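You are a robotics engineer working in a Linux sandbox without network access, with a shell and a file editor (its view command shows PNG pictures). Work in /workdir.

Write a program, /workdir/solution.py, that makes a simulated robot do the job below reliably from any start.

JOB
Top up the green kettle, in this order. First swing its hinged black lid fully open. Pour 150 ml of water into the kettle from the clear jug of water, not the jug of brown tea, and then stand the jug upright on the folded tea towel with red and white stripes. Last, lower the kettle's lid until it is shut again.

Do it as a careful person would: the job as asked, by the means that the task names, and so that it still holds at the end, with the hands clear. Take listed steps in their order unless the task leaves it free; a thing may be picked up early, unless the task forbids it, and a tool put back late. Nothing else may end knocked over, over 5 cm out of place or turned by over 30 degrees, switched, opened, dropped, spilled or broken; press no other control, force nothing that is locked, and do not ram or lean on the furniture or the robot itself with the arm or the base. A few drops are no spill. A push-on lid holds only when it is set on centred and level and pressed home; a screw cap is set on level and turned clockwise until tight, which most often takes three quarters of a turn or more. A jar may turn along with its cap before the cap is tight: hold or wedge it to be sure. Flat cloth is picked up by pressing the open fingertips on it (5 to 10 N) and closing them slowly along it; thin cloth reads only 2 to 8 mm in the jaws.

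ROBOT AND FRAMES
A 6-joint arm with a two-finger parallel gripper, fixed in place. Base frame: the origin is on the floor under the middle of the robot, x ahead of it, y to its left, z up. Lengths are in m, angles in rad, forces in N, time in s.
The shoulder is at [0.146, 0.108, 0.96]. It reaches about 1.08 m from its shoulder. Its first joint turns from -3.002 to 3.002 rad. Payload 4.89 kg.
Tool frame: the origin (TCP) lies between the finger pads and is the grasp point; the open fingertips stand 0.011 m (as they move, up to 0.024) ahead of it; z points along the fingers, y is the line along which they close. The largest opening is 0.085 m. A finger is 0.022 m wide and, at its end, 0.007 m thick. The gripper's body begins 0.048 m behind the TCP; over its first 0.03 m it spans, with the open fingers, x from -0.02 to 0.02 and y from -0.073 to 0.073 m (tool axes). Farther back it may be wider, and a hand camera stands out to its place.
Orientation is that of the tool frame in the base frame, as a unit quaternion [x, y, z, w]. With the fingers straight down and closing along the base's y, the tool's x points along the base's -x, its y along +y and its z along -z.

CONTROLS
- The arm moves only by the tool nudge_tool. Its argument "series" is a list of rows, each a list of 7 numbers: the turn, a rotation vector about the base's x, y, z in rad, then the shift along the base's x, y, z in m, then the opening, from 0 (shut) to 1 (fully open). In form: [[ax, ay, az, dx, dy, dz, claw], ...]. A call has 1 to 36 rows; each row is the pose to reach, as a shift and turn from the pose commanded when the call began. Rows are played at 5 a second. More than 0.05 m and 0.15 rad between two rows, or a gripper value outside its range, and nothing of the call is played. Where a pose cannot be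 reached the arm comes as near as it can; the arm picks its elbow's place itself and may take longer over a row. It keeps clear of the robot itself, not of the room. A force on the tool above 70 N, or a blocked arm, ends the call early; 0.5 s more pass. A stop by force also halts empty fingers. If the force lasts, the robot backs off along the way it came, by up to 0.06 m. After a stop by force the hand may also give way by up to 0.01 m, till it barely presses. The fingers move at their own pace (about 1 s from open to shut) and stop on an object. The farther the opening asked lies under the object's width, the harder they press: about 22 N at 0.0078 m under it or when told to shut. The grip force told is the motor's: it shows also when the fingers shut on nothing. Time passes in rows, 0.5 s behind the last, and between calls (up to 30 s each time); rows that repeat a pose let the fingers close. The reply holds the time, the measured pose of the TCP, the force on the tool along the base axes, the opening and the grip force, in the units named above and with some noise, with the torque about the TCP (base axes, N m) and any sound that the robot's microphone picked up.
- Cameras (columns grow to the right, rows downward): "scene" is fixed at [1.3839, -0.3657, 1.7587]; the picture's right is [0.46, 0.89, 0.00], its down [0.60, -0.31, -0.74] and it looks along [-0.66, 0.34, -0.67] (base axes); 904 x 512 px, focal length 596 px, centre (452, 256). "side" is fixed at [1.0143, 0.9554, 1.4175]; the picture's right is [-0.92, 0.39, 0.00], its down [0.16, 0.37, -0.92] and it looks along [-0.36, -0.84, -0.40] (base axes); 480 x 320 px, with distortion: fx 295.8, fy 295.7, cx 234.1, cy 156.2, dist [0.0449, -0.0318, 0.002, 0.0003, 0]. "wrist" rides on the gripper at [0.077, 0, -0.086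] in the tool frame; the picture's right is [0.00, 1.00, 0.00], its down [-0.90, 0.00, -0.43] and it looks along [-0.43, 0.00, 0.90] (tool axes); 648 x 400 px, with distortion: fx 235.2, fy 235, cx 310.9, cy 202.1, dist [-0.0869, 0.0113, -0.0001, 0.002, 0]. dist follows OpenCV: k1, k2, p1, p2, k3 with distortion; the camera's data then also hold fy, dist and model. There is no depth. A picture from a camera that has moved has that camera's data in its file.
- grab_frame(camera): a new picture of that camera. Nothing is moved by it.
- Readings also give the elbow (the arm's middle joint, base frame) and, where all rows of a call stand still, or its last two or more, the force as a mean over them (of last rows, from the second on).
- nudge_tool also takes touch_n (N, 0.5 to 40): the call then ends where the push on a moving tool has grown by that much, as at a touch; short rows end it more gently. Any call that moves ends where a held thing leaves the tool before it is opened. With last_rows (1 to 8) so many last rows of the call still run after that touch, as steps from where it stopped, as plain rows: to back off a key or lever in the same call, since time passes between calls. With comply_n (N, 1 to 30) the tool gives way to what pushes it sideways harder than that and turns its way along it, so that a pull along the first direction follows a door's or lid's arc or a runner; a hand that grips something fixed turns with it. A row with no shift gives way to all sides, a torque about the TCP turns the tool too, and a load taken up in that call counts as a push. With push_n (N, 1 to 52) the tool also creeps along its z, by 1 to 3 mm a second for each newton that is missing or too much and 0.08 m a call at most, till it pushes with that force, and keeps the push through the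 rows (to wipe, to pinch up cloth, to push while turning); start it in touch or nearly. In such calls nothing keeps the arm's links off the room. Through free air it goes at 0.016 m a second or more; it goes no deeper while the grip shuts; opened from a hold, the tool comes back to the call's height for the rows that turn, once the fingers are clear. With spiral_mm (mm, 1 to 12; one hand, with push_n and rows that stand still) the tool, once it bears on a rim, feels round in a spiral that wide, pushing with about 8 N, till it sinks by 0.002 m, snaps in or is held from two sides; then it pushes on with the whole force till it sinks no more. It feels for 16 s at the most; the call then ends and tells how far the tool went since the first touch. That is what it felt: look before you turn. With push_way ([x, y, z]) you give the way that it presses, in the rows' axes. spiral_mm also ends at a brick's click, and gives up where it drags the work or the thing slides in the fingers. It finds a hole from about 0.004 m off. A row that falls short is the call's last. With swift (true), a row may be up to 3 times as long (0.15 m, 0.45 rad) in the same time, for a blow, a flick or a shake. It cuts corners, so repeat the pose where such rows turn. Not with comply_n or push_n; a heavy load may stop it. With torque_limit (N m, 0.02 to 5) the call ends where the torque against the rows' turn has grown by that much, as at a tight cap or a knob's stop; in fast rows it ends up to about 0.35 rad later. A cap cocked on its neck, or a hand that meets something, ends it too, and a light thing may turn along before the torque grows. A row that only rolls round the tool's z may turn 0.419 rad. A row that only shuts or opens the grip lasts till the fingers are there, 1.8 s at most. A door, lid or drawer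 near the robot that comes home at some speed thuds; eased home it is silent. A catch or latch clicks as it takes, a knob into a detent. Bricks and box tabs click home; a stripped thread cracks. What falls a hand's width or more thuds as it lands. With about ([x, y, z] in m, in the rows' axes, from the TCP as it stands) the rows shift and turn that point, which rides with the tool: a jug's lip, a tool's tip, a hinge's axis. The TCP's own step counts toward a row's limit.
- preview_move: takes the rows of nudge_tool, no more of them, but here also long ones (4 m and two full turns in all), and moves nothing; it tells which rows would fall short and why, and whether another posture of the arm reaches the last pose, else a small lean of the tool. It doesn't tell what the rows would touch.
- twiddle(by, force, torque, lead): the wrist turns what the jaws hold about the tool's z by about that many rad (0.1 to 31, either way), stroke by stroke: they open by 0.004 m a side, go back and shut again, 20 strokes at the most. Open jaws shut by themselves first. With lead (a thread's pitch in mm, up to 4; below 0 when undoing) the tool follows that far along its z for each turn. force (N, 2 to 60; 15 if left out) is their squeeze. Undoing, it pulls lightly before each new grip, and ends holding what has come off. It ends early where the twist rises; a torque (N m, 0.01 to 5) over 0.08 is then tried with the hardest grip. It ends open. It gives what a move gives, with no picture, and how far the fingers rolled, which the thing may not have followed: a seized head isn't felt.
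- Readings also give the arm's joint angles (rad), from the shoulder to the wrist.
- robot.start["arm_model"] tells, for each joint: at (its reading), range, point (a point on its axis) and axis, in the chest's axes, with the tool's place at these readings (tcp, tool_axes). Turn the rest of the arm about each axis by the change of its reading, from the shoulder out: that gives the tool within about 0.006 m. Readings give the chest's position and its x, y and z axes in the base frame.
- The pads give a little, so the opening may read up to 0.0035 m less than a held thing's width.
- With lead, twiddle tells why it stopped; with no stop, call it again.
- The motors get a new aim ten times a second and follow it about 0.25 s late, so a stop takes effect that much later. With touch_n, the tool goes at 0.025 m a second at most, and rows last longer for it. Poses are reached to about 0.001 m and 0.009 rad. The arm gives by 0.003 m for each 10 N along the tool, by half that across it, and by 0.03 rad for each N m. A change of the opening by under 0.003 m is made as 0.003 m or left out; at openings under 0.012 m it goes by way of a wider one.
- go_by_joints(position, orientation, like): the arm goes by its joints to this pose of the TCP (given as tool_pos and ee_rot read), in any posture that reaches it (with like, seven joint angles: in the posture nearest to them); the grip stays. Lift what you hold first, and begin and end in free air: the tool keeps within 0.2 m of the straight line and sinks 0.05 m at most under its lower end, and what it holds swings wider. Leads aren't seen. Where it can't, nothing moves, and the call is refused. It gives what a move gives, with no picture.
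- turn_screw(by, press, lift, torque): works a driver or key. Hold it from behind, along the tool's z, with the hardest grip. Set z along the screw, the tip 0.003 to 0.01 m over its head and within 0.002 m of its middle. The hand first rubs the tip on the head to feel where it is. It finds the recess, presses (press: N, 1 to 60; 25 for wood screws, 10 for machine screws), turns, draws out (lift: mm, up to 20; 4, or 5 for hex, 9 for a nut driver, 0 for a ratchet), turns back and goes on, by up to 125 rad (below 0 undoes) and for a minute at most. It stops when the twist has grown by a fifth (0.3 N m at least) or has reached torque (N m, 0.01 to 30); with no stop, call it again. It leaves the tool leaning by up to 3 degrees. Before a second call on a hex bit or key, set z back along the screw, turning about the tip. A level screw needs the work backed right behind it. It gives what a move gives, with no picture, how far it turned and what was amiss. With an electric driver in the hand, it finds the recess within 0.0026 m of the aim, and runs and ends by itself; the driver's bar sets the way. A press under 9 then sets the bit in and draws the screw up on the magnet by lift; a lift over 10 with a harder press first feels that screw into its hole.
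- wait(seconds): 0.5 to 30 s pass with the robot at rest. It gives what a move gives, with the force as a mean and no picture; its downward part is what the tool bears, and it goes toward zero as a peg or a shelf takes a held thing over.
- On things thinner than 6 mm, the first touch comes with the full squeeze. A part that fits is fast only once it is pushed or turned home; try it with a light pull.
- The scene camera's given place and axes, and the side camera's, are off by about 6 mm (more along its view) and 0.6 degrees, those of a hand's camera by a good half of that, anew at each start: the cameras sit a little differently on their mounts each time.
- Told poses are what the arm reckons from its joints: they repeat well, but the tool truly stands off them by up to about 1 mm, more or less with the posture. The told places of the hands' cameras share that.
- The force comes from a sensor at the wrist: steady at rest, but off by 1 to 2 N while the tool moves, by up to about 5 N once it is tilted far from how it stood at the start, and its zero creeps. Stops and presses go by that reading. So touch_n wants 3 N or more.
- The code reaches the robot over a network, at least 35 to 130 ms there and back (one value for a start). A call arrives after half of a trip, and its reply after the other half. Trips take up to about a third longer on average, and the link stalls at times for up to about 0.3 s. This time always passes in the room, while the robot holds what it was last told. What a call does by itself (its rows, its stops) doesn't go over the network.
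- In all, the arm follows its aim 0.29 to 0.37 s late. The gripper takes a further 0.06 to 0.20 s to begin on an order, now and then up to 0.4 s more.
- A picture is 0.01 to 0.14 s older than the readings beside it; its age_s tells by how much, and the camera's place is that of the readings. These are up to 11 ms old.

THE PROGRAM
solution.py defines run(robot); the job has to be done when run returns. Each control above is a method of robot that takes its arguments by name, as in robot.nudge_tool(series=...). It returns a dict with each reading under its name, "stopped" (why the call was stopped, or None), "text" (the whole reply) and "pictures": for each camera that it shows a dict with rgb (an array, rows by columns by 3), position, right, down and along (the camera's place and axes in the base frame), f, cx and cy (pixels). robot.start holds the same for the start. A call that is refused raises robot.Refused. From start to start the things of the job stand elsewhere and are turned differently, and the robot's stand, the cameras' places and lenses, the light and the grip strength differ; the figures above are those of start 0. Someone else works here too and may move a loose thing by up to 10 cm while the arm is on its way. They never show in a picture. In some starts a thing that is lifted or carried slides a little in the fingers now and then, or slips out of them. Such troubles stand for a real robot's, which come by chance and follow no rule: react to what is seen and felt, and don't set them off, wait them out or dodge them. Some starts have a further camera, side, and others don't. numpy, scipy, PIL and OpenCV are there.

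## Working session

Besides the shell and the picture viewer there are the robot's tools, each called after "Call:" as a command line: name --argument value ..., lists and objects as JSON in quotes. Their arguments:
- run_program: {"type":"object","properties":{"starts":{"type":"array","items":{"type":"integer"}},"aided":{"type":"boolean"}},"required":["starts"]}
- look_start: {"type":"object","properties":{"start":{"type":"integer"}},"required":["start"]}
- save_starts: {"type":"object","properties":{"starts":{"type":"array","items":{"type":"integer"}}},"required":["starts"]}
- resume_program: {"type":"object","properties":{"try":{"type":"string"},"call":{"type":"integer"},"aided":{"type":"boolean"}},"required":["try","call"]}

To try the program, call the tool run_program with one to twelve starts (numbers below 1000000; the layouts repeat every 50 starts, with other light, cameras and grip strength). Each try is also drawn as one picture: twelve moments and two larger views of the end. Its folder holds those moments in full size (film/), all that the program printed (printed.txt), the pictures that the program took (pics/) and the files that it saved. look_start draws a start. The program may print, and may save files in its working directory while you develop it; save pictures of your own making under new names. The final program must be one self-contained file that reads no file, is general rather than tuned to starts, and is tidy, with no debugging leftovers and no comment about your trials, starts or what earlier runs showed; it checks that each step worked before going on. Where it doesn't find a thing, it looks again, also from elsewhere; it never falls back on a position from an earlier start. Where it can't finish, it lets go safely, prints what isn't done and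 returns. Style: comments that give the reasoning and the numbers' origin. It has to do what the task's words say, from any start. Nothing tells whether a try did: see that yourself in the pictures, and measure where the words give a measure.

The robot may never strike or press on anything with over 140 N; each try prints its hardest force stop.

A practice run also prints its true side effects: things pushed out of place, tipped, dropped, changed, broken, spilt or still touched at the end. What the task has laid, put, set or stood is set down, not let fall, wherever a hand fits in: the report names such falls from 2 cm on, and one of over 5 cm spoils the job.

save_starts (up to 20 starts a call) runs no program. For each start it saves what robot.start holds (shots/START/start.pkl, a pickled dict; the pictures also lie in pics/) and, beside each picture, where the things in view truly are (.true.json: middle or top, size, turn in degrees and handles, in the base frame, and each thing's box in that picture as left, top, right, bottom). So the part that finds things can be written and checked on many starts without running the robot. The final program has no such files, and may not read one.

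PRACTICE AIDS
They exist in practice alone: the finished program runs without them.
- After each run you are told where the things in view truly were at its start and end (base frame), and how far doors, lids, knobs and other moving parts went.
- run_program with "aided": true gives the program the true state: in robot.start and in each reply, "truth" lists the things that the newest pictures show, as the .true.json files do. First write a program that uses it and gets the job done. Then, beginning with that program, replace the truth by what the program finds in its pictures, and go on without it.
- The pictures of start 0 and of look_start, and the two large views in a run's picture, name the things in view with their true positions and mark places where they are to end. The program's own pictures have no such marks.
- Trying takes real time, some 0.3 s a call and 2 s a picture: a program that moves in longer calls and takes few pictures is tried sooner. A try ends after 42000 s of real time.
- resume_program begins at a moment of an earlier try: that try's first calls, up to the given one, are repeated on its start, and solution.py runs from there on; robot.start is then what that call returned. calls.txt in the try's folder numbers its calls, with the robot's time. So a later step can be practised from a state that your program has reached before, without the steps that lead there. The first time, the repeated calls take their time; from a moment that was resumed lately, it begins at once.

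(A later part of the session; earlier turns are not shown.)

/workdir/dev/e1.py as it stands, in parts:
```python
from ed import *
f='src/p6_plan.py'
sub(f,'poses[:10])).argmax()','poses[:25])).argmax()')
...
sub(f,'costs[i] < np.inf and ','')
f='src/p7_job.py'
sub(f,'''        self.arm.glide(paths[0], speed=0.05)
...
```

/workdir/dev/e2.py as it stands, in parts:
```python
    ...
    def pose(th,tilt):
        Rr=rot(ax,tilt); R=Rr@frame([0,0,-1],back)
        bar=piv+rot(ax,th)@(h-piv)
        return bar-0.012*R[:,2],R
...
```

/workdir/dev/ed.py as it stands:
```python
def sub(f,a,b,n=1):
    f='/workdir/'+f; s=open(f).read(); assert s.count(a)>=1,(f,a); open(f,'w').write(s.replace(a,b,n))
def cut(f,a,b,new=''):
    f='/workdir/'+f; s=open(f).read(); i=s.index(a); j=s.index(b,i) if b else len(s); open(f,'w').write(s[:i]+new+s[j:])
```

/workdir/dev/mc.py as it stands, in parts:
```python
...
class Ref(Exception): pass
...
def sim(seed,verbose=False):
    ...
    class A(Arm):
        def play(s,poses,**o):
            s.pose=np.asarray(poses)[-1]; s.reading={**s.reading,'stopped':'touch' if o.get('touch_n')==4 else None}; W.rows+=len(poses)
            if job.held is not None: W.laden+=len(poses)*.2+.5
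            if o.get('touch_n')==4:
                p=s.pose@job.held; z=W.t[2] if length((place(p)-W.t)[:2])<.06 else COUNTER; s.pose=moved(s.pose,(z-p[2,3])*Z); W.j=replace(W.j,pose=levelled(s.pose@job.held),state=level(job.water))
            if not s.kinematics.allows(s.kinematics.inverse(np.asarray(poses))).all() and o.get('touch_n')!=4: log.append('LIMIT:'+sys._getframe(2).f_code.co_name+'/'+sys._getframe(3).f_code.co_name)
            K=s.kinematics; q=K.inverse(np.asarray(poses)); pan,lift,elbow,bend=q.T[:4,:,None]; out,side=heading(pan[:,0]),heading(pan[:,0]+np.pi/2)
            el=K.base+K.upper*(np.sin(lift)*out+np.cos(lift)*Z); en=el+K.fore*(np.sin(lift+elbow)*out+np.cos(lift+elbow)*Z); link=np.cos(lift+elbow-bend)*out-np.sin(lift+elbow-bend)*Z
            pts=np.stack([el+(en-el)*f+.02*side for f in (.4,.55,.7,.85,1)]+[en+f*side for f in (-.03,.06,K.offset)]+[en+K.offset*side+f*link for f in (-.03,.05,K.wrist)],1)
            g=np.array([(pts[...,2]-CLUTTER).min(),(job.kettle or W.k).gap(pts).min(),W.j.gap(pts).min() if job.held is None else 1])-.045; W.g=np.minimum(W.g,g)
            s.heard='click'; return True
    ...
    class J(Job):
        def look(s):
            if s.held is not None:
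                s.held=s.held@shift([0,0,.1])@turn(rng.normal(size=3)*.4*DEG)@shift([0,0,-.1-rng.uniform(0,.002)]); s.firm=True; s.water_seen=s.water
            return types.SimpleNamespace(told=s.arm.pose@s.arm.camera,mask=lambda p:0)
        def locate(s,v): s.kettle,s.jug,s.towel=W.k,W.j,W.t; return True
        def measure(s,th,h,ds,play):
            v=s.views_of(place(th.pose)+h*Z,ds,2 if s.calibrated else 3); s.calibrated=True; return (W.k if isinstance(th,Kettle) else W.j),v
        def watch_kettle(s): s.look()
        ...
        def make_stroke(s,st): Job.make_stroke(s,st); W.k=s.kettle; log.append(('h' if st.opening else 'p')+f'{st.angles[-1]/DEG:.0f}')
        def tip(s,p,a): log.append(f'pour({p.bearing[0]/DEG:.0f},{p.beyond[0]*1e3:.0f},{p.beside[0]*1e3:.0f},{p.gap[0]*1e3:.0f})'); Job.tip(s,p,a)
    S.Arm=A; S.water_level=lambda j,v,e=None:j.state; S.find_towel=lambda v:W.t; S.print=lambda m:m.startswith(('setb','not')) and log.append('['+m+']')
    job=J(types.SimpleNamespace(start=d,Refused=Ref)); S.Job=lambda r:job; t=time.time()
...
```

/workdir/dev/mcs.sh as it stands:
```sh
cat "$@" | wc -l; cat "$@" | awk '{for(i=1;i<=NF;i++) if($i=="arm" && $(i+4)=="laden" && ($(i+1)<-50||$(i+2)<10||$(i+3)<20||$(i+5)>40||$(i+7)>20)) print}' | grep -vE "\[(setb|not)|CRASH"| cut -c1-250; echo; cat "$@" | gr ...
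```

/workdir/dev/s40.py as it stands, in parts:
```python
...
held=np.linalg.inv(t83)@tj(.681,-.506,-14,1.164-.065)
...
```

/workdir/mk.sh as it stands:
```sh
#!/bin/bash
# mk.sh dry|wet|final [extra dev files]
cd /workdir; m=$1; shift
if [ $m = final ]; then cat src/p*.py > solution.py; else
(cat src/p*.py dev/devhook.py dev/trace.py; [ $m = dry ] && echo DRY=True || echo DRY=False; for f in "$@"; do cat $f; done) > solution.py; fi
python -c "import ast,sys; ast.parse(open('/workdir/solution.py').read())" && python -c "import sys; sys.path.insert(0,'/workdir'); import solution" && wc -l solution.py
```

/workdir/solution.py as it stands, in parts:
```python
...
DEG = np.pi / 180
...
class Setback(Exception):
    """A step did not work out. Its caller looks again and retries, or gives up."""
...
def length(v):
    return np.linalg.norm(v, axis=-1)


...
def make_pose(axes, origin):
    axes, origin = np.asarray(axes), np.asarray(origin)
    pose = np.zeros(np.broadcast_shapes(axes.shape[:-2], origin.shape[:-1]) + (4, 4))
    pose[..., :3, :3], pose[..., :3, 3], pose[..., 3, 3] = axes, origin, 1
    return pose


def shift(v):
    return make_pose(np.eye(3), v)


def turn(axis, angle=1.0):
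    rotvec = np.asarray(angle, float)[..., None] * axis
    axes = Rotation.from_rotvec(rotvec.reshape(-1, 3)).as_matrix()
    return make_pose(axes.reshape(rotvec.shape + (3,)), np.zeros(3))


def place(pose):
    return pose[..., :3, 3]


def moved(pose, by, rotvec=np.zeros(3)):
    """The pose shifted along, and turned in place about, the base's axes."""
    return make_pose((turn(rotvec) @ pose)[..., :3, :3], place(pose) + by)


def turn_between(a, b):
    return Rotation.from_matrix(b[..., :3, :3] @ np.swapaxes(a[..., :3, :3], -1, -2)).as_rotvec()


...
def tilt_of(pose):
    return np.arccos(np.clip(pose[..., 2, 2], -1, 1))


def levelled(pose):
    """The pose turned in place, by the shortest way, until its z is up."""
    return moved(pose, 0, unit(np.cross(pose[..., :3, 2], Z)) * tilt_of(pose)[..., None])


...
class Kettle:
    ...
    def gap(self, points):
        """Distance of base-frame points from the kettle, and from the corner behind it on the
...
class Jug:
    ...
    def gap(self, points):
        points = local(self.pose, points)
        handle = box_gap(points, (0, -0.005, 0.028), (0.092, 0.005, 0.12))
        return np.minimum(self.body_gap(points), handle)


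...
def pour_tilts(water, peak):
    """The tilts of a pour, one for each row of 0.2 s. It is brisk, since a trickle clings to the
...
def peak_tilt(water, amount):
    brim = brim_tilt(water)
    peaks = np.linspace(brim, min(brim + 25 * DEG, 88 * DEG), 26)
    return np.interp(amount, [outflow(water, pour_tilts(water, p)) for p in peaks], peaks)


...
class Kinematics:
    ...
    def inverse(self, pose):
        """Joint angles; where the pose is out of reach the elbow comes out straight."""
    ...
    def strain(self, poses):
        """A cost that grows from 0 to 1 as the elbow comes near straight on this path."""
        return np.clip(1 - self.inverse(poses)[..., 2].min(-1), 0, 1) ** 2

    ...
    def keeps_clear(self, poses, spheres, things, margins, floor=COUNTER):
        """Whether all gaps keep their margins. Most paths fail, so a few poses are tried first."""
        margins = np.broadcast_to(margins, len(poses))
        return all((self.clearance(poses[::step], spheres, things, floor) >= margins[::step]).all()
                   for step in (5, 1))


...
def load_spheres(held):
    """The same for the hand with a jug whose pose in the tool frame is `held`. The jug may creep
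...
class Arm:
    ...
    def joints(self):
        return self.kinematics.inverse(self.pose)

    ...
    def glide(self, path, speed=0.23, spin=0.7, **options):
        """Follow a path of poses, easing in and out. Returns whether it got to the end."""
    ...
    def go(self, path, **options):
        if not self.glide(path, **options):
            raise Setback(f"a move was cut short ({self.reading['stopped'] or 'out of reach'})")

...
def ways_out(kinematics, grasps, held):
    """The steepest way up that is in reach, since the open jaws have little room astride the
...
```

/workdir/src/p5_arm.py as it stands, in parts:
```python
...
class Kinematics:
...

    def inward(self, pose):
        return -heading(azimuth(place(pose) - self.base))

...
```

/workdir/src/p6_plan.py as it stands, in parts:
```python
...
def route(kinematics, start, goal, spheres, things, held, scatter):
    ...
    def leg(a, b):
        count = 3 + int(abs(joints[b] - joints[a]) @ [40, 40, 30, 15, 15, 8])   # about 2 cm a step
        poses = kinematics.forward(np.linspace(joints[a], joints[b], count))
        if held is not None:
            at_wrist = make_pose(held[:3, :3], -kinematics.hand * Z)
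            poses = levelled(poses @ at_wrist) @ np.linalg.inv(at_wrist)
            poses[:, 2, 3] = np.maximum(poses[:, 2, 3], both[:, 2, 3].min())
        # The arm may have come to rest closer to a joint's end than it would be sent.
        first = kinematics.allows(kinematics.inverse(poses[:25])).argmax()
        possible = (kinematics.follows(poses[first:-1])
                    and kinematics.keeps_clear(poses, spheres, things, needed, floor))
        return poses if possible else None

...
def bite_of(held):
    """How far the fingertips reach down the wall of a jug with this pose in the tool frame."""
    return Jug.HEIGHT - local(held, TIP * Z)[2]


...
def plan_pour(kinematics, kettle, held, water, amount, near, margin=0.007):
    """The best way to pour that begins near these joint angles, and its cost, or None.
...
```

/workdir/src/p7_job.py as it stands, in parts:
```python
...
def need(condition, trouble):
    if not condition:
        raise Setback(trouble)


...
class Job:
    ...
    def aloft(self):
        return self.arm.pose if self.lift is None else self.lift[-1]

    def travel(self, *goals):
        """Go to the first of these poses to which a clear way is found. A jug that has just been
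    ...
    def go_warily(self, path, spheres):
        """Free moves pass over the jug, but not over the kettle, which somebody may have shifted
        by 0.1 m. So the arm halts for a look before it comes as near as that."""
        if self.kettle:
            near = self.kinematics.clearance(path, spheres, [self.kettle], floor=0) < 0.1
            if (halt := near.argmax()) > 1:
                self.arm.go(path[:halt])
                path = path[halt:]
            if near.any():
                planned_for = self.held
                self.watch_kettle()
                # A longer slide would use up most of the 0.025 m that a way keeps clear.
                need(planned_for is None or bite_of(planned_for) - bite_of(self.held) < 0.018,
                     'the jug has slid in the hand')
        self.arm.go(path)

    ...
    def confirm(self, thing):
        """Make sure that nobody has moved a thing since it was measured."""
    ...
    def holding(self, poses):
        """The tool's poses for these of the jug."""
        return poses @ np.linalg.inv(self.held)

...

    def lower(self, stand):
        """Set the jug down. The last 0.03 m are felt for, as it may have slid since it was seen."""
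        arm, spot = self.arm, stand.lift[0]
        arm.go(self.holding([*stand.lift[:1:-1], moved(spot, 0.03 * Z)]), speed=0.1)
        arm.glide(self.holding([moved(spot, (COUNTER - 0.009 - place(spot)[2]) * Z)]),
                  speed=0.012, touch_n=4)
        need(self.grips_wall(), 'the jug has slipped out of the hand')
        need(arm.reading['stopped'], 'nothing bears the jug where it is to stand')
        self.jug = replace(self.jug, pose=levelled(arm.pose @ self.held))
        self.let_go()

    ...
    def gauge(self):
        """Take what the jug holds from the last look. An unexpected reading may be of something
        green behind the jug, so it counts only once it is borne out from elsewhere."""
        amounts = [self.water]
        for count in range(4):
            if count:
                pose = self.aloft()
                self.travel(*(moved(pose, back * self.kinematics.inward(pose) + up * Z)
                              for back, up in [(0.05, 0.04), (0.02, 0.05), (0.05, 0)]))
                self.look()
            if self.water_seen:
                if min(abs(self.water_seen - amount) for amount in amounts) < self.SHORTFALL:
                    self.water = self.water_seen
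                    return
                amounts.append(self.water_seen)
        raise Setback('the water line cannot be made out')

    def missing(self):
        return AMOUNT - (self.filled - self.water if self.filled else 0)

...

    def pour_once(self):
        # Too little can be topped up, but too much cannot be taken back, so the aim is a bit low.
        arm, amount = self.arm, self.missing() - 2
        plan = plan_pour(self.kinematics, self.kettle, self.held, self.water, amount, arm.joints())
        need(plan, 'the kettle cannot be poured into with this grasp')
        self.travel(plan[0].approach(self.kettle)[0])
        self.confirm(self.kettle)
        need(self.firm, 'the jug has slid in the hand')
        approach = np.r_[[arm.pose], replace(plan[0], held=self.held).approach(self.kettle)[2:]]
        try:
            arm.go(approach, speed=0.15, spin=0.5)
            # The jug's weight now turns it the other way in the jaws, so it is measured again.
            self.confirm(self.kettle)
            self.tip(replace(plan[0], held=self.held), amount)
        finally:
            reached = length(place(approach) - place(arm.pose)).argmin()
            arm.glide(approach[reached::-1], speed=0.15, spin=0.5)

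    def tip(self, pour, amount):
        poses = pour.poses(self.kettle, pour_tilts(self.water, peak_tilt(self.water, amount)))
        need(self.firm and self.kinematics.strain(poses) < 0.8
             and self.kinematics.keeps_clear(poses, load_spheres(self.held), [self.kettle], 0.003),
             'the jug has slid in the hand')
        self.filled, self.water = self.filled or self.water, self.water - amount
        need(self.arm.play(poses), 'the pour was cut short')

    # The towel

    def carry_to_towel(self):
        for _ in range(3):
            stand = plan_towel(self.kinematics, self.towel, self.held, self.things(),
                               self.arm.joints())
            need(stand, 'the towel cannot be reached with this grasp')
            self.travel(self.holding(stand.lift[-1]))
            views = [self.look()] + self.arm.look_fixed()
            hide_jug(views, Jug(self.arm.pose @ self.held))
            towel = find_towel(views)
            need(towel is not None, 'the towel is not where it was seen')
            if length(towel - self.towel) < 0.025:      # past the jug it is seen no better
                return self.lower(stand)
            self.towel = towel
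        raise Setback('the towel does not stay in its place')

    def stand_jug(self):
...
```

```bash
cd /workdir/dev && cat > e8.py <<'E'
from ed import *
sub('src/p6_plan.py','''            at_wrist = make_pose(held[:3, :3], -kinematics.hand * Z)
            poses = levelled(poses @ at_wrist) @ np.linalg.inv(at_wrist)
''','''            at_wrist = make_pose(held[:3, :3], -kinematics.hand * Z)
            # Righting it all at once would swing a leaning jug aside; the first leg does it slowly.
            lean = turn_between(levelled(start @ held), start @ held) * (a == 0)
            poses = (moved(levelled(poses @ at_wrist), 0, np.linspace(lean, 0, count))
                     @ np.linalg.inv(at_wrist))
''')
sub('src/p7_job.py','''                need(planned_for is None or bite_of(planned_for) - bite_of(self.held) < 0.018,
''','''                need(planned_for is None or length(place(planned_for - self.held)) < 0.018,
''')
sub('src/p7_job.py','''                pose = self.aloft()
                self.travel(''','''                pose = self.holding(levelled(self.aloft() @ self.held))
                self.travel(''')
cut('src/p7_job.py','    def pour_once(self):','    # The towel','''    def can_pass(self, poses):
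        """Whether these poses over the kettle will do for the jug as it now sits in the hand."""
        spheres = load_spheres(self.held)
        return (self.firm and self.kinematics.strain(poses) < 0.8
                and self.kinematics.keeps_clear(poses, spheres, [self.kettle], 0.003))

    def carry_to_kettle(self, amount):
        """Returns the pour and the way into it. If the jug slides or swivels on the way, the hand
        has to make up for that, which may take another plan."""
        for _ in range(3):
            plan = plan_pour(self.kinematics, self.kettle, self.held, self.water, amount,
                             self.arm.joints())
            need(plan, 'the kettle cannot be poured into with this grasp')
            self.travel(plan[0].approach(self.kettle)[0])
            self.confirm(self.kettle)
            need(self.firm, 'the jug has slid in the hand')
            pour = replace(plan[0], held=self.held)
            approach = np.r_[[self.arm.pose], pour.approach(self.kettle)[2:]]
            if self.can_pass(np.r_[approach, self.tipping(pour, amount)]):
                return pour, approach
        raise Setback('the jug keeps sliding in the hand')

    def tipping(self, pour, amount):
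        return pour.poses(self.kettle, pour_tilts(self.water, peak_tilt(self.water, amount)))

    def pour_once(self):
        # Too little can be topped up, but too much cannot be taken back, so the aim is a bit low.
        arm, amount = self.arm, self.missing() - 2
        pour, approach = self.carry_to_kettle(amount)
        try:
            arm.go(approach, speed=0.15, spin=0.5)
            # The jug's weight now turns it the other way in the jaws, so it is measured again.
            self.confirm(self.kettle)
            poses = self.tipping(replace(pour, held=self.held), amount)
            need(self.can_pass(poses), 'the jug has slid in the hand')
            self.filled, self.water = self.filled or self.water, self.water - amount
            need(arm.play(poses), 'the pour was cut short')
        finally:
            reached = length(place(approach) - place(arm.pose)).argmin()
            arm.glide(approach[reached::-1], speed=0.15, spin=0.5)

''')
sub('dev/mc.py','''        def tip(s,p,a): log.append(f'pour({p.bearing[0]/DEG:.0f},{p.beyond[0]*1e3:.0f},{p.beside[0]*1e3:.0f},{p.gap[0]*1e3:.0f})'); Job.tip(s,p,a)
''','''        def tipping(s,p,a):
            log.append(('pour' if sys._getframe(1).f_code.co_name=='pour_once' else 'try')+f'({p.bearing[0]/DEG:.0f},{p.beyond[0]*1e3:.0f},{p.beside[0]*1e3:.0f},{p.gap[0]*1e3:.0f},e{s.kinematics.inverse(p.approach(s.kettle))[:,2].min():.2f})'); return Job.tipping(s,p,a)
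''')
sub('dev/mc.py','''s.firm=True; s.water_seen=s.water
''','''s.firm=True; s.water_seen=s.water
                if os.environ.get('SW') and s.lift is None and rng.uniform()<.3 and getattr(W,'sw',0)<2:
                    W.sw=getattr(W,'sw',0)+1; a=rng.choice([-1,1])*rng.uniform(5,12); s.held=shift([0,0,.012])@turn(Y,a*DEG)@shift([0,0,-.012])@s.held; log.append(f'SW{a:.0f}')
                if tilt_of(s.arm.pose@s.held)>10*DEG: s.water_seen=None
''')
E
python e8.py; cd ..; ./mk.sh final; cd dev; cat pl2.py | head -20; python s40.py | tail -5; nproc; awk 'length>100' ../solution.py
```

```text
1674 solution.py
from pl1 import *
def level(w): return brentq(lambda l: volume(l)-w,0.01,0.125)
def jugseq(arm,k,j,tw,w):
    t=time.time(); k=replace(k,state=95*DEG); K=arm.kinematics; g=plan_grasp(K,replace(j,state=level(w)),k,tw,150)
    if g is None: return f'{w} FAIL {time.time()-t:.1f}s'
    t=time.time()-t
    held=g.held; lift=g.lift@np.linalg.inv(held); near=K.inverse(lift[-1]); p,c=plan_pour(K,k,held,w,150,near); put=plan_towel(K,tw,held,[k],near); tl=np.linalg.inv(held)
    s0=p.approach(k)[0]; t1=time.time(); r1=route(K,lift[-1],s0,load_spheres(held),[k],held); t2=time.time(); put=plan_towel(K,tw,held,[k],K.inverse(s0)); r2=route(K,s0,put.lift[-1]@tl,load_spheres(held),[k],held); t2=time.time()-t2
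    dur=lambda P: 'FAIL' if P is None else '%.1f'%np.maximum(length(np.diff(place(P),axis=0))/.23,length(turn_between(P[:-1],P[1:]))/.7).sum()
    PP=p.poses(k,pour_tilts(w,peak_tilt(w,150)))
    rng=np.random.default_rng(0); ok=''
    for i in range(0,6,2):
        h=shift([0,0,0.003*i])@turn(rng.normal(size=3)*DEG)@held
        q=plan_pour(K,k,h,w,150,near); ok+=('x' if q is None else '.' if q[0].beyond[0]>0 and q[0].beside[0]==0 else 'b' if q[0].beyond[0]<0 else 's')+('' if plan_towel(K,tw,h,[k],near) else 'T')
    return f"{w} bite {bite_of(held)*1000:.0f} ar {azimuth(place(tl))/DEG:.0f} lean {np.arccos(-tl[2,2])/DEG:.0f} brg {p.bearing[0]/DEG:.0f} bey {p.beyond[0]*1000:.0f} side {p.beside[0]*1000:.0f} gap {p.gap[0]*1000:.0f} c {c:.2f} off {length(place(put.lift[0])-tw)*1000:.0f} rt {dur(r1)}+{dur(r2)}({t2:.1f}) e{K.inverse(PP)[:,2].min():.2f} cl{clearance(PP,load_spheres(held),[k]).min()*1000:.0f} {ok}"
if __name__=='__main__':
  print([ (w,round(level(w)*1000)) for w in (320,400,450,480)])
  for s in [int(a) for a in sys.argv[1:] if a.isdigit()] or range(20):
    arm,k,j,tw=layout(s)
    print(s,' | '.join(jugseq(arm,k,j,tw,w) for w in (320,460)),flush=True)
0 114 0.044190168380737305
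40 115 0.13256382942199707
0 120 0.042043209075927734
40 120 0.08495903015136719
[0.07  0.134] [False False False  True False  True  True False  True]
2
```

```bash
cd /workdir/dev && head -12 pl1.py; (timeout 560 python mc.py 0:45 > /tmp/m0.txt 2>&1 &) ; SW=1 timeout 560 python mc.py 100:150 > /tmp/m1.txt 2>&1; bash mcs.sh /tmp/m0.txt; echo ----; bash mcs.sh /tmp/m1.txt; echo; cut -d' ' -f1,12- /tmp/m1.txt | cut -c1-260 | head -50
```

```text
from tv import *
import time
np.set_printoptions(precision=2)
def layout(s):
    d=pickle.load(open(f'/workdir/shots/{s}/start.pkl','rb')); arm=Arm(types.SimpleNamespace(start=d)); T=shot(s,'scene')['truth']
    return arm,tket(T),tjug(T),np.array(T['folded tea towel']['centre'])+.009*Z
def lidseq(arm,k,j,target):
    o=[]
    for n in range(3):
        t=time.time(); st=lid_stroke(arm,k,[j],target)
        if st is None: o.append('FAIL'); break
        z=local(k.pose,st.poses[[2,-3],:3,2]+place(k.pose))
45
5 k [ 0.74 -0.03] 64 j [0.86 0.18] -158 401 t [0.78 0.38] h97 try(155,6,8,24,e1.00) pour(155,6,8,24,e1.01) h-2 arm 141 1 164 laden 32 cpu 2
6 k [ 0.81 -0.27] -177 j [ 0.81 -0.08] 172 443 t [0.71 0.51] h97 try(230,6,0,14,e0.34) pour(230,6,0,14,e0.36) h-2 arm 141 65 176 laden 28 cpu 24

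----
50
121 k [ 0.79 -0.29] -20 j [0.85 0.09] -41 348 t [0.82 0.49] h52 p97 SW-10 try(75,6,0,14,e0.00) try(250,6,0,14,e0.62) pour(250,6,0,14,e0.61) SW-12 p44 h-2 arm -20 63 164 laden 41 cpu 6

101 k [ 0.88 -0.26] 133 j [0.84 0.09] -49 466 t [0.76 0.53] h97 SW9 try(225,6,8,14,e0.00) [setback: the kettle cannot be poured into with this grasp] try(225,6,8,14,e0.46) pour(225,6,8,14,e0.44) SW6 h-2 arm 101 75 151 laden 53 cpu 26
117 k [ 0.81 -0.25] -179 j [0.69 0.08] 137 455 t [0.87 0.31] h97 SW-11 [setback: the jug has slid in the hand] SW8 try(230,6,0,14,e0.70) pour(230,6,0,14,e0.68) h-2 arm 136 87 178 laden 42 cpu 47
124 k [ 0.68 -0.18] 176 j [0.75 0.01] -87 426 t [0.77 0.26] h97 SW-9 try(260,6,0,14,e0.79) pour(260,6,0,14,e0.80) SW12 [setback: the jug has slid in the hand] h-2 arm 137 24 169 laden 38 cpu 4
127 k [ 0.65 -0.32] 166 j [0.71 0.21] 113 357 t [0.76 0.41] h97 SW-11 [setback: the jug has slid in the hand] try(245,6,0,14,e1.01) pour(245,6,0,14,e1.00) h-2 arm 137 104 169 laden 48 cpu 14
132 k [ 0.67 -0.09] 14 j [0.83 0.2 ] 159 465 t [0.87 0.42] h60 p97 try(280,6,0,14,e1.13) pour(280,6,0,14,e1.11) SW11 [setback: the jug has slid in the hand] SW-8 p60 h-2 arm 42 25 169 laden 41 cpu 4
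133 k [ 0.88 -0.21] 116 j [0.73 0.09] 134 404 t [0.82 0.29] h97 try(205,6,0,24,e0.44) SW11 pour(205,6,0,24,e0.00) [setback: the jug has slid in the hand] try(205,6,0,24,e0.42) pour(205,6,0,24,e0.41) h-2 arm 127 75 125 laden 61 cpu 19
137 k [ 0.85 -0.3 ] 25 j [0.75 0.11] -56 325 t [0.79 0.37] h60 p97 SW11 [setback: the jug has slid in the hand] SW-11 try(115,6,0,14,e0.00) try(110,-6,8,14,e0.30) pour(110,-6,8,14,e0.30) p52 h-2 arm 53 93 167 laden 46 cpu 14
144 k [ 0.67 -0.38] 57 j [ 0.84 -0.06] 139 427 t [0.87 0.24] h97 SW6 try(145,6,0,24,e0.96) pour(145,6,0,24,e0.96) SW11 [setback: the jug has slid in the hand] h-2 arm 138 25 169 laden 42 cpu 7
146 k [ 0.84 -0.26] -140 j [0.75 0.  ] 81 328 t [0.88 0.26] h97 SW12 [setback: the jug has slid in the hand] try(135,6,0,24,e0.50) pour(135,6,0,24,e0.49) SW-10 h-2 arm 104 88 161 laden 44 cpu 24
148 k [ 0.8  -0.19] 130 j [0.82 0.12] -101 410 t [0.78 0.54] h97 try(190,6,0,24,e0.50) pour(190,6,0,24,e0.50) SW11 [setback: the jug has slid in the hand] h-2 arm 133 46 169 laden 47 cpu 17

100 t [0.9  0.38] h97 try(190,6,0,24,e0.54) pour(190,6,0,24,e0.55) h-2 arm 154 68 180 laden 34 cpu 10
101 t [0.76 0.53] h97 SW9 try(225,6,8,14,e0.00) [setback: the kettle cannot be poured into with this grasp] try(225,6,8,14,e0.46) pour(225,6,8,14,e0.44) SW6 h-2 arm 101 75 151 laden 53 cpu 26
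102 469 t [0.84 0.37] h97 try(230,6,0,14,e0.79) pour(230,6,0,14,e0.80) SW-9 SW11 h-2 arm 125 37 180 laden 28 cpu 2
103 t [0.87 0.24] h60 p97 try(215,6,0,14,e0.89) pour(215,6,0,14,e0.91) SW9 SW-6 p60 h-2 arm 42 57 133 laden 31 cpu 7
104 349 t [0.71 0.39] h97 try(175,6,0,24,e0.56) pour(175,6,0,24,e0.55) SW9 h-2 arm 156 98 169 laden 32 cpu 11
105 365 t [0.81 0.46] h97 SW9 try(190,6,-8,24,e0.51) pour(190,6,-8,24,e0.52) SW-10 h-2 arm 164 81 169 laden 30 cpu 8
106 -126 361 t [0.83 0.22] h97 SW8 try(80,6,0,14,e0.41) pour(80,6,0,14,e0.40) SW7 h-2 arm 130 38 167 laden 35 cpu 12
107 389 t [0.75 0.44] h60 p97 SW-7 try(90,6,0,14,e0.91) SW11 pour(90,6,0,14,e1.13) p60 h-2 arm 49 80 169 laden 29 cpu 5
108 t [0.75 0.23] h44 p97 SW6 try(95,6,8,14,e0.74) SW9 pour(95,6,8,14,e0.95) p44 h-2 arm -32 63 51 laden 31 cpu 7
109 t [0.9  0.39] h97 try(150,6,0,24,e0.94) pour(150,6,0,24,e0.95) SW11 SW-9 LIMIT:go/lower h-2 arm 166 87 174 laden 33 cpu 7
110 t [0.75 0.52] h97 SW9 try(225,6,0,24,e0.70) pour(225,6,0,24,e0.71) h-2 arm 165 75 169 laden 29 cpu 16
111 t [0.76 0.42] h97 SW-7 try(180,6,0,24,e0.73) pour(180,6,0,24,e0.74) SW-6 h-2 arm 179 93 177 laden 39 cpu 9
112 468 t [0.71 0.5 ] h97 try(235,6,0,14,e0.53) pour(235,6,0,14,e0.51) SW7 LIMIT:go/lower h-2 arm 127 75 164 laden 28 cpu 10
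113 322 t [0.79 0.56] h60 p97 SW8 try(95,6,0,14,e1.11) pour(95,6,0,14,e1.11) SW8 p60 h-2 arm 44 87 169 laden 32 cpu 6
114 t [0.82 0.43] h44 p97 SW-12 try(75,6,0,14,e1.02) pour(75,6,0,14,e1.01) SW-9 p36 h-2 arm -32 63 161 laden 35 cpu 8
115 t [0.73 0.27] h52 p97 SW6 try(80,6,0,14,e0.66) SW-8 pour(80,6,0,14,e0.88) p44 h-2 arm -20 63 125 laden 31 cpu 6
116 t [0.8  0.42] h97 try(195,6,0,24,e1.09) pour(195,6,0,24,e1.09) h-2 arm 170 74 169 laden 32 cpu 3
117 t [0.87 0.31] h97 SW-11 [setback: the jug has slid in the hand] SW8 try(230,6,0,14,e0.70) pour(230,6,0,14,e0.68) h-2 arm 136 87 178 laden 42 cpu 47
118 -26 389 t [0.71 0.49] h97 try(135,6,0,24,e0.87) pour(135,6,0,24,e0.85) SW-7 h-2 arm 165 67 169 laden 29 cpu 6
119 t [0.73 0.52] h97 try(190,6,-8,24,e0.44) SW9 pour(190,6,-8,24,e0.64) SW7 h-2 arm 149 131 171 laden 33 cpu 9
120 t [0.71 0.37] h60 p97 SW-8 try(215,6,0,14,e0.69) SW6 pour(215,6,0,14,e0.83) p60 h-2 arm 41 39 165 laden 30 cpu 4
121 t [0.82 0.49] h52 p97 SW-10 try(75,6,0,14,e0.00) try(250,6,0,14,e0.62) pour(250,6,0,14,e0.61) SW-12 p44 h-2 arm -20 63 164 laden 41 cpu 6
122 456 t [0.86 0.38] h97 SW9 try(65,6,0,14,e0.22) try(80,6,8,14,e0.43) pour(80,6,8,14,e0.41) SW11 LIMIT:go/lower h-2 arm 135 75 124 laden 36 cpu 9
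123 -80 442 t [0.74 0.49] h97 try(230,6,0,14,e0.74) SW-9 pour(230,6,0,14,e0.95) SW6 h-2 arm 124 75 158 laden 28 cpu 16
124 t [0.77 0.26] h97 SW-9 try(260,6,0,14,e0.79) pour(260,6,0,14,e0.80) SW12 [setback: the jug has slid in the hand] h-2 arm 137 24 169 laden 38 cpu 4
125 365 t [0.72 0.48] h97 try(165,6,0,24,e0.49) pour(165,6,0,24,e0.49) h-2 arm 136 37 152 laden 29 cpu 8
126 367 t [0.72 0.46] h60 p97 SW6 SW10 try(255,6,0,14,e1.47) pour(255,6,0,14,e1.45) p60 h-2 arm 43 91 169 laden 28 cpu 5
127 t [0.76 0.41] h97 SW-11 [setback: the jug has slid in the hand] try(245,6,0,14,e1.01) pour(245,6,0,14,e1.00) h-2 arm 137 104 169 laden 48 cpu 14
128 394 t [0.72 0.41] h97 try(215,6,0,14,e0.50) pour(215,6,0,14,e0.47) h-2 arm 124 62 169 laden 28 cpu 8
129 460 t [0.74 0.55] h97 try(105,6,-8,14,e0.65) SW-8 pour(105,6,-8,14,e0.79) h-2 arm 81 53 158 laden 29 cpu 7
130 t [0.85 0.36] h97 SW8 try(95,6,0,14,e0.63) SW8 pour(95,6,0,14,e0.84) h-2 arm 143 79 173 laden 31 cpu 14
131 t [0.86 0.45] h97 SW-5 try(165,6,0,24,e0.34) SW5 pour(165,6,0,24,e0.32) h-2 arm 145 81 143 laden 31 cpu 8
132 465 t [0.87 0.42] h60 p97 try(280,6,0,14,e1.13) pour(280,6,0,14,e1.11) SW11 [setback: the jug has slid in the hand] SW-8 p60 h-2 arm 42 25 169 laden 41 cpu 4
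133 t [0.82 0.29] h97 try(205,6,0,24,e0.44) SW11 pour(205,6,0,24,e0.00) [setback: the jug has slid in the hand] try(205,6,0,24,e0.42) pour(205,6,0,24,e0.41) h-2 arm 127 75 125 laden 61 cpu 19
134 t [0.76 0.49] h97 SW-9 SW-7 try(125,6,8,24,e0.64) pour(125,6,8,24,e0.65) h-2 arm 136 78 155 laden 37 cpu 9
135 t [0.76 0.35] h97 try(210,6,0,24,e0.48) SW-8 pour(210,6,0,24,e0.16) LIMIT:pour/attempt SW8 h-2 arm 157 20 176 laden 32 cpu 4
136 t [0.87 0.38] h97 SW9 try(70,6,0,14,e0.85) pour(70,6,0,14,e0.86) SW10 h-2 arm 119 38 164 laden 35 cpu 16
137 325 t [0.79 0.37] h60 p97 SW11 [setback: the jug has slid in the hand] SW-11 try(115,6,0,14,e0.00) try(110,-6,8,14,e0.30) pour(110,-6,8,14,e0.30) p52 h-2 arm 53 93 167 laden 46 cpu 14
138 328 t [0.87 0.41] h97 SW-8 SW7 try(145,6,0,24,e0.99) pour(145,6,0,24,e0.99) h-2 arm 151 56 169 laden 32 cpu 7
139 t [0.76 0.55] h60 p97 try(95,6,0,14,e1.15) SW-5 pour(95,6,0,14,e1.05) SW-12 p60 h-2 arm 44 87 174 laden 29 cpu 5
140 t [0.72 0.46] h97 SW6 SW6 try(100,6,0,14,e0.77) pour(100,6,0,14,e0.76) h-2 arm 158 72 169 laden 31 cpu 9
141 t [0.85 0.35] h97 try(120,6,0,24,e0.34) SW-12 pour(120,6,0,24,e0.66) SW-12 h-2 arm 115 94 165 laden 34 cpu 9
142 430 t [0.81 0.49] h97 try(200,6,-8,24,e0.81) SW10 pour(200,6,-8,24,e0.92) SW12 h-2 arm 125 142 173 laden 34 cpu 8
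143 428 t [0.77 0.48] h60 p97 try(205,6,-8,14,e0.80) pour(205,6,-8,14,e0.77) p60 h-2 arm 43 36 45 laden 29 cpu 6
144 427 t [0.87 0.24] h97 SW6 try(145,6,0,24,e0.96) pour(145,6,0,24,e0.96) SW11 [setback: the jug has slid in the hand] h-2 arm 138 25 169 laden 42 cpu 7
145 97 356 t [0.88 0.45] h60 p97 SW-7 try(190,6,0,24,e0.65) pour(190,6,0,24,e0.64) SW9 LIMIT:go/lower p60 h-2 arm 39 96 125 laden 34 cpu 6
146 81 328 t [0.88 0.26] h97 SW12 [setback: the jug has slid in the hand] try(135,6,0,24,e0.50) pour(135,6,0,24,e0.49) SW-10 h-2 arm 104 88 161 laden 44 cpu 24
147 70 377 t [0.86 0.3 ] h97 SW5 try(125,6,0,24,e0.30) pour(125,6,0,24,e0.31) SW7 LIMIT:go/lower h-2 arm 155 52 159 laden 26 cpu 11
148 410 t [0.78 0.54] h97 try(190,6,0,24,e0.50) pour(190,6,0,24,e0.50) SW11 [setback: the jug has slid in the hand] h-2 arm 133 46 169 laden 47 cpu 17
149 397 t [0.74 0.29] h97 try(155,6,0,24,e0.41) pour(155,6,0,24,e0.42) SW-11 SW-6 h-2 arm 170 130 169 laden 32 cpu 8
```

```bash
cd /workdir/dev && cat > e9.py <<'E'
from ed import *
sub('src/p7_job.py','''            if length(towel - self.towel) < 0.025:      # past the jug it is seen no better
                return self.lower(stand)
            self.towel = towel
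        raise Setback('the towel does not stay in its place')
''','''            if length(towel - self.towel) > 0.025:      # past the jug it is seen no better
                self.towel = towel
            elif self.can_lower(stand):
                return self.lower(stand)
        raise Setback('the towel, or the jug in the hand, does not stay in its place')
''')
sub('src/p7_job.py','''    def lower(self, stand):
''','''    def can_lower(self, stand):
        """Whether the spot is still in reach with the jug as it now sits in the hand."""
        poses = self.holding(stand.lift)
        exits, _ = ways_out(self.kinematics, poses[:1], self.held)
        return self.kinematics.just_reaches(np.r_[poses, exits[0]])

    def lower(self, stand):
''')
sub('src/p7_job.py','self.kinematics.strain(poses) < 0.8','self.kinematics.just_reaches(poses)')
sub('src/p5_arm.py','''    def inward(self, pose):
''','''    def just_reaches(self, poses):
        """Whether a planned path that had to be corrected still leaves the elbow a little bent."""
        return self.inverse(poses)[:, 2].min() > 0.1

    def inward(self, pose):
''')
E
python e9.py; cd ..; ./mk.sh final; cd dev; awk 'length>100' ../solution.py; (SW=1 timeout 560 python mc.py 109 112 122 145 147 $(seq 1000 1040) > /tmp/m0.txt 2>&1 &) ; SW=1 timeout 560 python mc.py 150:200 > /tmp/m1.txt 2>&1; sleep 20; bash mcs.sh /tmp/m0.txt; echo ----; bash mcs.sh /tmp/m1.txt; echo; grep -h LIMIT /tmp/m[01].txt | cut -c1-250
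```

```text
1685 solution.py
46
1013 k [ 0.89 -0.12] 116 j [0.84 0.18] 39 409 t [0.88 0.36] h97 try(205,6,0,24,e0.50) SW-11 pour(205,6,0,24,e0.64) SW5 h-2 arm 132 88 165 laden 44 cpu 6

1008 k [ 0.77 -0.45] -17 j [0.71 0.01] 139 379 t [0.74 0.27] h44 p97 SW-6 try(85,6,8,14,e0.00) [setback: the kettle cannot be poured into with this grasp] SW-5 try(85,6,8,14,e0.00) try(85,6,8,24,e0.34) pour(85,6,8,24,e0.36) p44 h-2 arm 16 91 169 laden 51 cpu 1
1009 k [ 0.64 -0.28] -170 j [ 0.58 -0.02] -125 459 t [0.87 0.42] h97 SW12 [setback: the jug has slid in the hand] SW-10 try(100,6,0,14,e0.76) pour(100,6,0,14,e0.75) h-2 arm 166 63 175 laden 38 cpu 15
1016 k [ 0.69 -0.23] 72 j [0.73 0.09] 82 370 t [0.7  0.33] h97 try(135,6,8,24,e0.88) pour(135,6,8,24,e0.87) SW11 SW-11 [setback: the jug has slid in the hand] h-2 arm 166 15 169 laden 42 cpu 17
1031 k [ 0.81 -0.04] 127 j [0.81 0.12] -177 349 t [0.73 0.5 ] h97 try(220,6,0,14,e0.34) SW-12 pour(220,6,0,14,e0.00) [setback: no clear way was found for the arm] SW-9 h-2 arm 152 10 169 laden 44 cpu 8
1033 k [ 0.85 -0.07] -37 j [0.85 0.18] -104 399 t [0.81 0.52] h60 p97 try(230,6,0,14,e0.75) pour(230,6,0,14,e0.74) SW-11 [setback: the jug has slid in the hand] p52 h-2 arm 40 43 104 laden 42 cpu 6
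1035 k [ 0.8  -0.23] -165 j [ 0.82 -0.04] 123 374 t [0.85 0.31] h97 try(90,6,-8,14,e0.23) LIMIT:go/pour_once SW-10 pour(90,6,-8,14,e0.67) LIMIT:pour_once/pour SW12 [setback: the jug has slid in the hand] h-2 arm 158 40 169 laden 45 cpu 18
1037 k [ 0.71 -0.28] -64 j [0.79 0.04] -65 383 t [0.87 0.4 ] h60 p97 try(215,6,0,14,e1.07) pour(215,6,0,14,e1.07) SW12 SW12 [setback: the jug has slid in the hand] p60 h-2 arm 94 107 168 laden 44 cpu 11
----
50
188 k [ 0.65 -0.13] 66 j [0.85 0.1 ] -74 415 t [0.84 0.36] h97 try(5,6,0,14,e1.07) SW-7 pour(5,6,0,14,e1.16) h-2 arm 142 1 166 laden 30 cpu 3

159 k [ 0.84 -0.18] 180 j [ 0.73 -0.02] 147 340 t [0.9  0.34] h97 SW-6 try(105,6,0,24,e0.00) SW-7 pour(105,6,0,24,e0.00) [setback: the jug has slid in the hand] try(105,6,0,24,e0.31) pour(105,6,0,24,e0.28) h-2 arm 130 36 169 laden 57 cpu 18
168 k [ 0.64 -0.35] 179 j [ 0.69 -0.09] 149 322 t [0.71 0.54] h97 SW-11 [setback: the jug has slid in the hand] SW-5 try(90,6,0,14,e0.48) pour(90,6,0,14,e0.48) h-2 arm 163 34 166 laden 44 cpu 16
174 k [ 0.88 -0.06] -159 j [0.85 0.13] 10 380 t [0.7  0.53] h97 try(240,6,0,14,e0.45) SW-10 pour(240,6,0,14,e0.00) [setback: the jug has slid in the hand] try(240,6,0,14,e0.38) pour(240,6,0,14,e0.43) SW5 h-2 arm 142 37 169 laden 49 cpu 15
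175 k [ 0.84 -0.31] 155 j [ 0.7 -0. ] 134 460 t [0.84 0.48] h97 SW-10 [setback: the jug has slid in the hand] SW-5 try(235,6,0,14,e0.78) pour(235,6,0,14,e0.77) h-2 arm 124 75 166 laden 55 cpu 17
178 k [ 0.83 -0.38] 109 j [0.64 0.15] 86 334 t [0.76 0.41] h97 SW10 try(205,6,0,24,e0.00) [setback: the kettle cannot be poured into with this grasp] try(205,6,0,24,e0.34) SW-7 pour(205,6,0,24,e0.63) h-2 arm 115 75 155 laden 64 cpu 24
186 k [ 0.7  -0.21] 94 j [0.67 0.22] -2 365 t [0.73 0.42] h97 SW6 try(150,6,0,24,e0.80) pour(150,6,0,24,e0.78) SW12 [setback: the jug has slid in the hand] h-2 arm 130 92 169 laden 42 cpu 14
189 k [ 0.68 -0.38] 76 j [0.7  0.02] -53 324 t [0.88 0.37] h97 SW11 [setback: the jug has slid in the hand] SW-9 try(165,6,0,24,e0.85) pour(165,6,0,24,e0.84) h-2 arm 151 95 162 laden 52 cpu 20
196 k [ 0.79 -0.15] -43 j [0.84 0.04] 58 418 t [0.71 0.46] h60 p97 SW12 [setback: the jug has slid in the hand] SW10 try(230,6,0,14,e1.04) pour(230,6,0,14,e1.04) p60 h-2 arm 40 45 109 laden 39 cpu 8
197 k [ 0.87 -0.1 ] 174 j [0.84 0.09] -172 316 t [0.76 0.52] h97 SW11 [setback: the jug has slid in the hand] SW-7 try(240,6,0,24,e0.00) try(85,6,0,14,e0.40) pour(85,6,0,14,e0.39) h-2 arm 125 31 169 laden 52 cpu 10

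112 k [ 0.85 -0.3 ] 168 j [0.72 0.14] 106 468 t [0.71 0.5 ] h97 try(235,6,0,14,e0.53) pour(235,6,0,14,e0.51) SW7 LIMIT:go/lower h-2 arm 127 75 164 laden 28 cpu 9
1024 k [ 0.89 -0.23] 71 j [0.84 0.09] -167 436 t [0.82 0.46] h97 try(125,6,8,24,e0.27) pour(125,6,8,24,e0.27) LIMIT:go/lower LIMIT:let_go/lower LIMIT:let_go/lower LIMIT:go/go_warily h-2 arm 145 74 149 laden 28 cpu 6
1035 k [ 0.8  -0.23] -165 j [ 0.82 -0.04] 123 374 t [0.85 0.31] h97 try(90,6,-8,14,e0.23) LIMIT:go/pour_once SW-10 pour(90,6,-8,14,e0.67) LIMIT:pour_once/pour SW12 [setback: the jug has slid in the hand] h-2 arm 158 40 169 laden 45 cpu 18
187 k [ 0.7  -0.27] 66 j [ 0.77 -0.01] -125 392 t [0.87 0.41] h97 try(155,6,0,24,e0.78) pour(155,6,0,24,e0.77) SW-8 LIMIT:go/lower h-2 arm 171 19 169 laden 30 cpu 6
```

```bash
cd /workdir/dev && sed -e "s/W.g=np.minimum(W.g,g)/W.g=np.minimum(W.g,g); G=(job.kettle or W.k).gap(pts); g[1]<.012 and log.append('NEAR:'+sys._getframe(3).f_code.co_name+f'{g[1]*1e3:.0f}@{np.unravel_index(G.argmin(),G.shape)[1]} lid{(job.kettle or W.k).state\/DEG:.0f}')/" mc.py > /tmp/mcx.py && cp /tmp/mcx.py mcx.py && python mcx.py 5 188; cat ../src/p1_things.py
```

```text
5 k [ 0.74 -0.03] 64 j [0.86 0.18] -158 401 t [0.78 0.38] h97 NEAR:take_jug1@5 lid95 NEAR:pour1@5 lid95 NEAR:travel4@5 lid95 try(155,6,8,24,e1.00) pour(155,6,8,24,e1.01) NEAR:carry_to_towel7@5 lid95 h-2 arm 141 1 164 laden 32 cpu 2
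188 k [ 0.65 -0.13] 66 j [0.85 0.1 ] -74 415 t [0.84 0.36] h97 NEAR:take_jug1@5 lid95 NEAR:pour1@5 lid95 NEAR:travel2@5 lid95 try(5,6,0,14,e1.06) pour(5,6,0,14,e1.06) h-2 arm 153 1 166 laden 29 cpu 3
# ---------------------------------------------------------------------------------------------
# The things. Their sizes are measured from close pictures. A thing's frame has its origin under
# its axis and x toward its handle.
# ---------------------------------------------------------------------------------------------

# What a piece of outline looks like: any step in colour, a step with the bright side inward,
# or a thin bright line.
STEP, BRIGHT_INSIDE, LINE = range(3)


@dataclass
class Edge:
    """A piece of outline. `inside` is a point, or one for each point, on its inner side."""
    name: str
    points: np.ndarray
    inside: np.ndarray
    look: int = STEP


def tube_edges(name, spine, radius, eye, look=STEP):
    across = radius * unit(np.cross(np.gradient(spine, axis=0), spine - eye))
    return [Edge(name, spine + side * across, spine, look) for side in (1, -1)]


def flank_edges(heights, radii, eye):
    """The two lines along which the sight grazes a slightly tapered upright body."""
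    apparent = np.polyval(np.polyfit(heights, radii, 1), eye[2])
    spread = np.arccos(np.clip(apparent / max(length(eye[:2]), 1e-6), -1, 1))
    spine = heights[:, None] * Z
    return [Edge('flank', spine + radii[:, None] * heading(azimuth(eye) + side * spread), spine)
            for side in (1, -1)]


@dataclass(frozen=True)
class Kettle:
    pose: np.ndarray
    state: float = 0.0          # the lid's angle

    RADIUS, MOUTH_RADIUS = 0.066, 0.063
    HEIGHT, BAND = 0.195, 0.135                     # the steel band begins at BAND
    HINGE, OPEN = np.array([0.063, 0, 0.200]), 95 * DEG
    LID_RADIUS, LID_UNDER, LID_TOP = 0.062, -0.003, 0.002       # from the hinge, as is BAR
    BAR = np.array([-0.083, 0, 0.028])              # the middle of the lid's loop handle
    LOOP = BAR + along([(0, -0.022, -0.019), (0, -0.022, -0.0045), (0, -0.0175, 0),
                        (0, 0.0175, 0), (0, 0.022, -0.0045), (0, 0.022, -0.019)], 22)
    HANDLE = along([(0.071, 0, 0.178), (0.091, 0, 0.176), (0.102, 0, 0.170),
                    (0.1065, 0, 0.157), (0.1065, 0, 0.085),
                    (0.102, 0, 0.073), (0.091, 0, 0.067), (0.072, 0, 0.062)], 28)

    @classmethod
    def radius(cls, height):
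        return np.interp(height, [cls.BAND, cls.HEIGHT], [cls.RADIUS, cls.MOUTH_RADIUS])

    def lid_frame(self, angle=None):
        """The lid's frame (origin on the hinge) in the kettle's."""
        return shift(self.HINGE) @ turn(Y, self.state if angle is None else angle)

    def edges(self, eye):
        lid = self.lid_frame()
        disc = lid @ shift(-self.HINGE[0] * X)
        face = self.LID_TOP - 0.0008 if local(lid, eye)[2] > 0 else self.LID_UNDER + 0.0008
        spout = shift([-0.078, 0, 0.193]) @ turn(Y, -47 * DEG)
        heights = np.linspace(0.015, 0.185, 16)
        return [Edge('mouth', ring(0.0623, self.HEIGHT, 72), self.HEIGHT * Z, LINE),
                Edge('band', ring(0.0658, self.BAND, 60), ring(0.0658, 0, 60), BRIGHT_INSIDE),
                Edge('foot', ring(self.RADIUS, 0.003, 48), ring(self.RADIUS, 0.1, 48),
                     BRIGHT_INSIDE),
                Edge('lid', apply(disc, ring(self.LID_RADIUS, face, 60)), place(disc)),
                Edge('spout', apply(spout, ring(0.0105, 0, 14)), place(spout)),
                *flank_edges(heights, self.radius(heights), eye),
                *tube_edges('loop', apply(lid, self.LOOP), 0.004, eye),
                *tube_edges('handle', self.HANDLE, 0.0086, eye)]

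    def solid_gap(self, points):
        on_lid = local(self.lid_frame(), points) + self.HINGE[0] * X
        return np.minimum(cylinder_gap(points, self.radius(points[..., 2]), 0, self.HEIGHT),
                          cylinder_gap(on_lid, self.LID_RADIUS, self.LID_UNDER, self.LID_TOP))

    def hides(self, points, eye):
        steps = np.arange(0.008, 0.16, 0.003)[:, None, None]
        return (self.solid_gap(points + steps * unit(eye - points)) < -0.0008).any(0)

    def gap(self, points):
        """Distance of base-frame points from the kettle, and from the corner behind it on the
        right, where things as tall as it, such as the kitchen roll, are kept."""
        offsets = points - place(self.pose)
        corner = np.maximum(box_gap(offsets, (0.09, -0.5, 0), (0.5, 0.03, 0.2)),
                            0.13 - length(offsets[..., :2]))
        points = local(self.pose, points)
        points[..., 1] = abs(points[..., 1])
        on_loop = local(self.lid_frame(), points) - self.BAR
        bar = box_gap(on_loop, (-0.004, -0.026, -0.004), (0.004, 0.026, 0.004))
        legs = box_gap(on_loop, (-0.004, 0.018, -0.026), (0.004, 0.026, 0))
        handle = box_gap(points, (0, -0.009, 0.05), (0.115, 0.009, 0.186))
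        spout = length(points - [-0.075, 0, 0.190]) - 0.012
        return np.minimum.reduce([self.solid_gap(points), bar, legs, handle, spout, corner])


@dataclass(frozen=True)
class Jug:
    pose: np.ndarray
    state: float = 0.065        # height at which the water's surface crosses the jug's axis

    HEIGHT, FLOOR, WALL = 0.130, 0.004, 0.003
    FOOT_RADIUS, RIM_RADIUS = 0.0428, 0.0519
    TAPER = (RIM_RADIUS - FOOT_RADIUS) / HEIGHT
    HANDLE = along([(0.054, 0, 0.1146), (0.076, 0, 0.112), (0.084, 0, 0.108), (0.087, 0, 0.0995),
                    (0.087, 0, 0.050), (0.084, 0, 0.042), (0.076, 0, 0.038), (0.051, 0, 0.033)], 28)

    @classmethod
    def radius(cls, height):
        return cls.FOOT_RADIUS + cls.TAPER * height

    def edges(self, eye):
        heights = np.linspace(0.008, 0.122, 16)
        return [Edge('rim', ring(self.RIM_RADIUS, self.HEIGHT, 80), self.HEIGHT * Z, BRIGHT_INSIDE),
                Edge('inner rim', ring(0.0487, self.HEIGHT, 60), ring(0.06, self.HEIGHT, 60),
                     BRIGHT_INSIDE),
                Edge('foot', ring(self.FOOT_RADIUS, 0.0005, 48), ring(self.FOOT_RADIUS, 0.1, 48)),
                *flank_edges(heights, self.radius(heights), eye),
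                *tube_edges('handle', self.HANDLE, 0.0051, eye, BRIGHT_INSIDE)]

    def water_lines(self, levels):
        """Where level surfaces that cross the axis at these heights meet the tapered wall."""
        around, up, levels = ring(1, 0, 90), self.pose[2, :3], levels[:, None, None]
        rise = -(around @ up)[:, None] / up[2]
        reach = (self.radius(levels) - self.WALL) / (1 - self.TAPER * rise)
        return reach * (around + rise * Z) + levels * Z

    def body_gap(self, points):
        radius = self.radius(np.clip(points[..., 2], 0, self.HEIGHT))
        return cylinder_gap(points, radius, 0, self.HEIGHT)

    def hides(self, points, eye):
        """The milky wall hides the far side's outline."""
        steps = np.arange(0.008, 0.12, 0.008)[:, None, None]
        return (self.body_gap(points + steps * unit(eye - points)) < -0.0003).any(0)

    def gap(self, points):
        points = local(self.pose, points)
        handle = box_gap(points, (0, -0.005, 0.028), (0.092, 0.005, 0.12))
        return np.minimum(self.body_gap(points), handle)


def standing(x, y, yaw=0.0):
    return shift([x, y, COUNTER]) @ turn(Z, yaw)
```

```bash
cd /workdir && rm -f dev/mcx.py && ./mk.sh final && cp solution.py solution_036.py && rm -rf src_bak_036 && cp -r src src_bak_036 && python -m pyflakes solution.py 2>/dev/null
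```

```text
1685 solution.py
```

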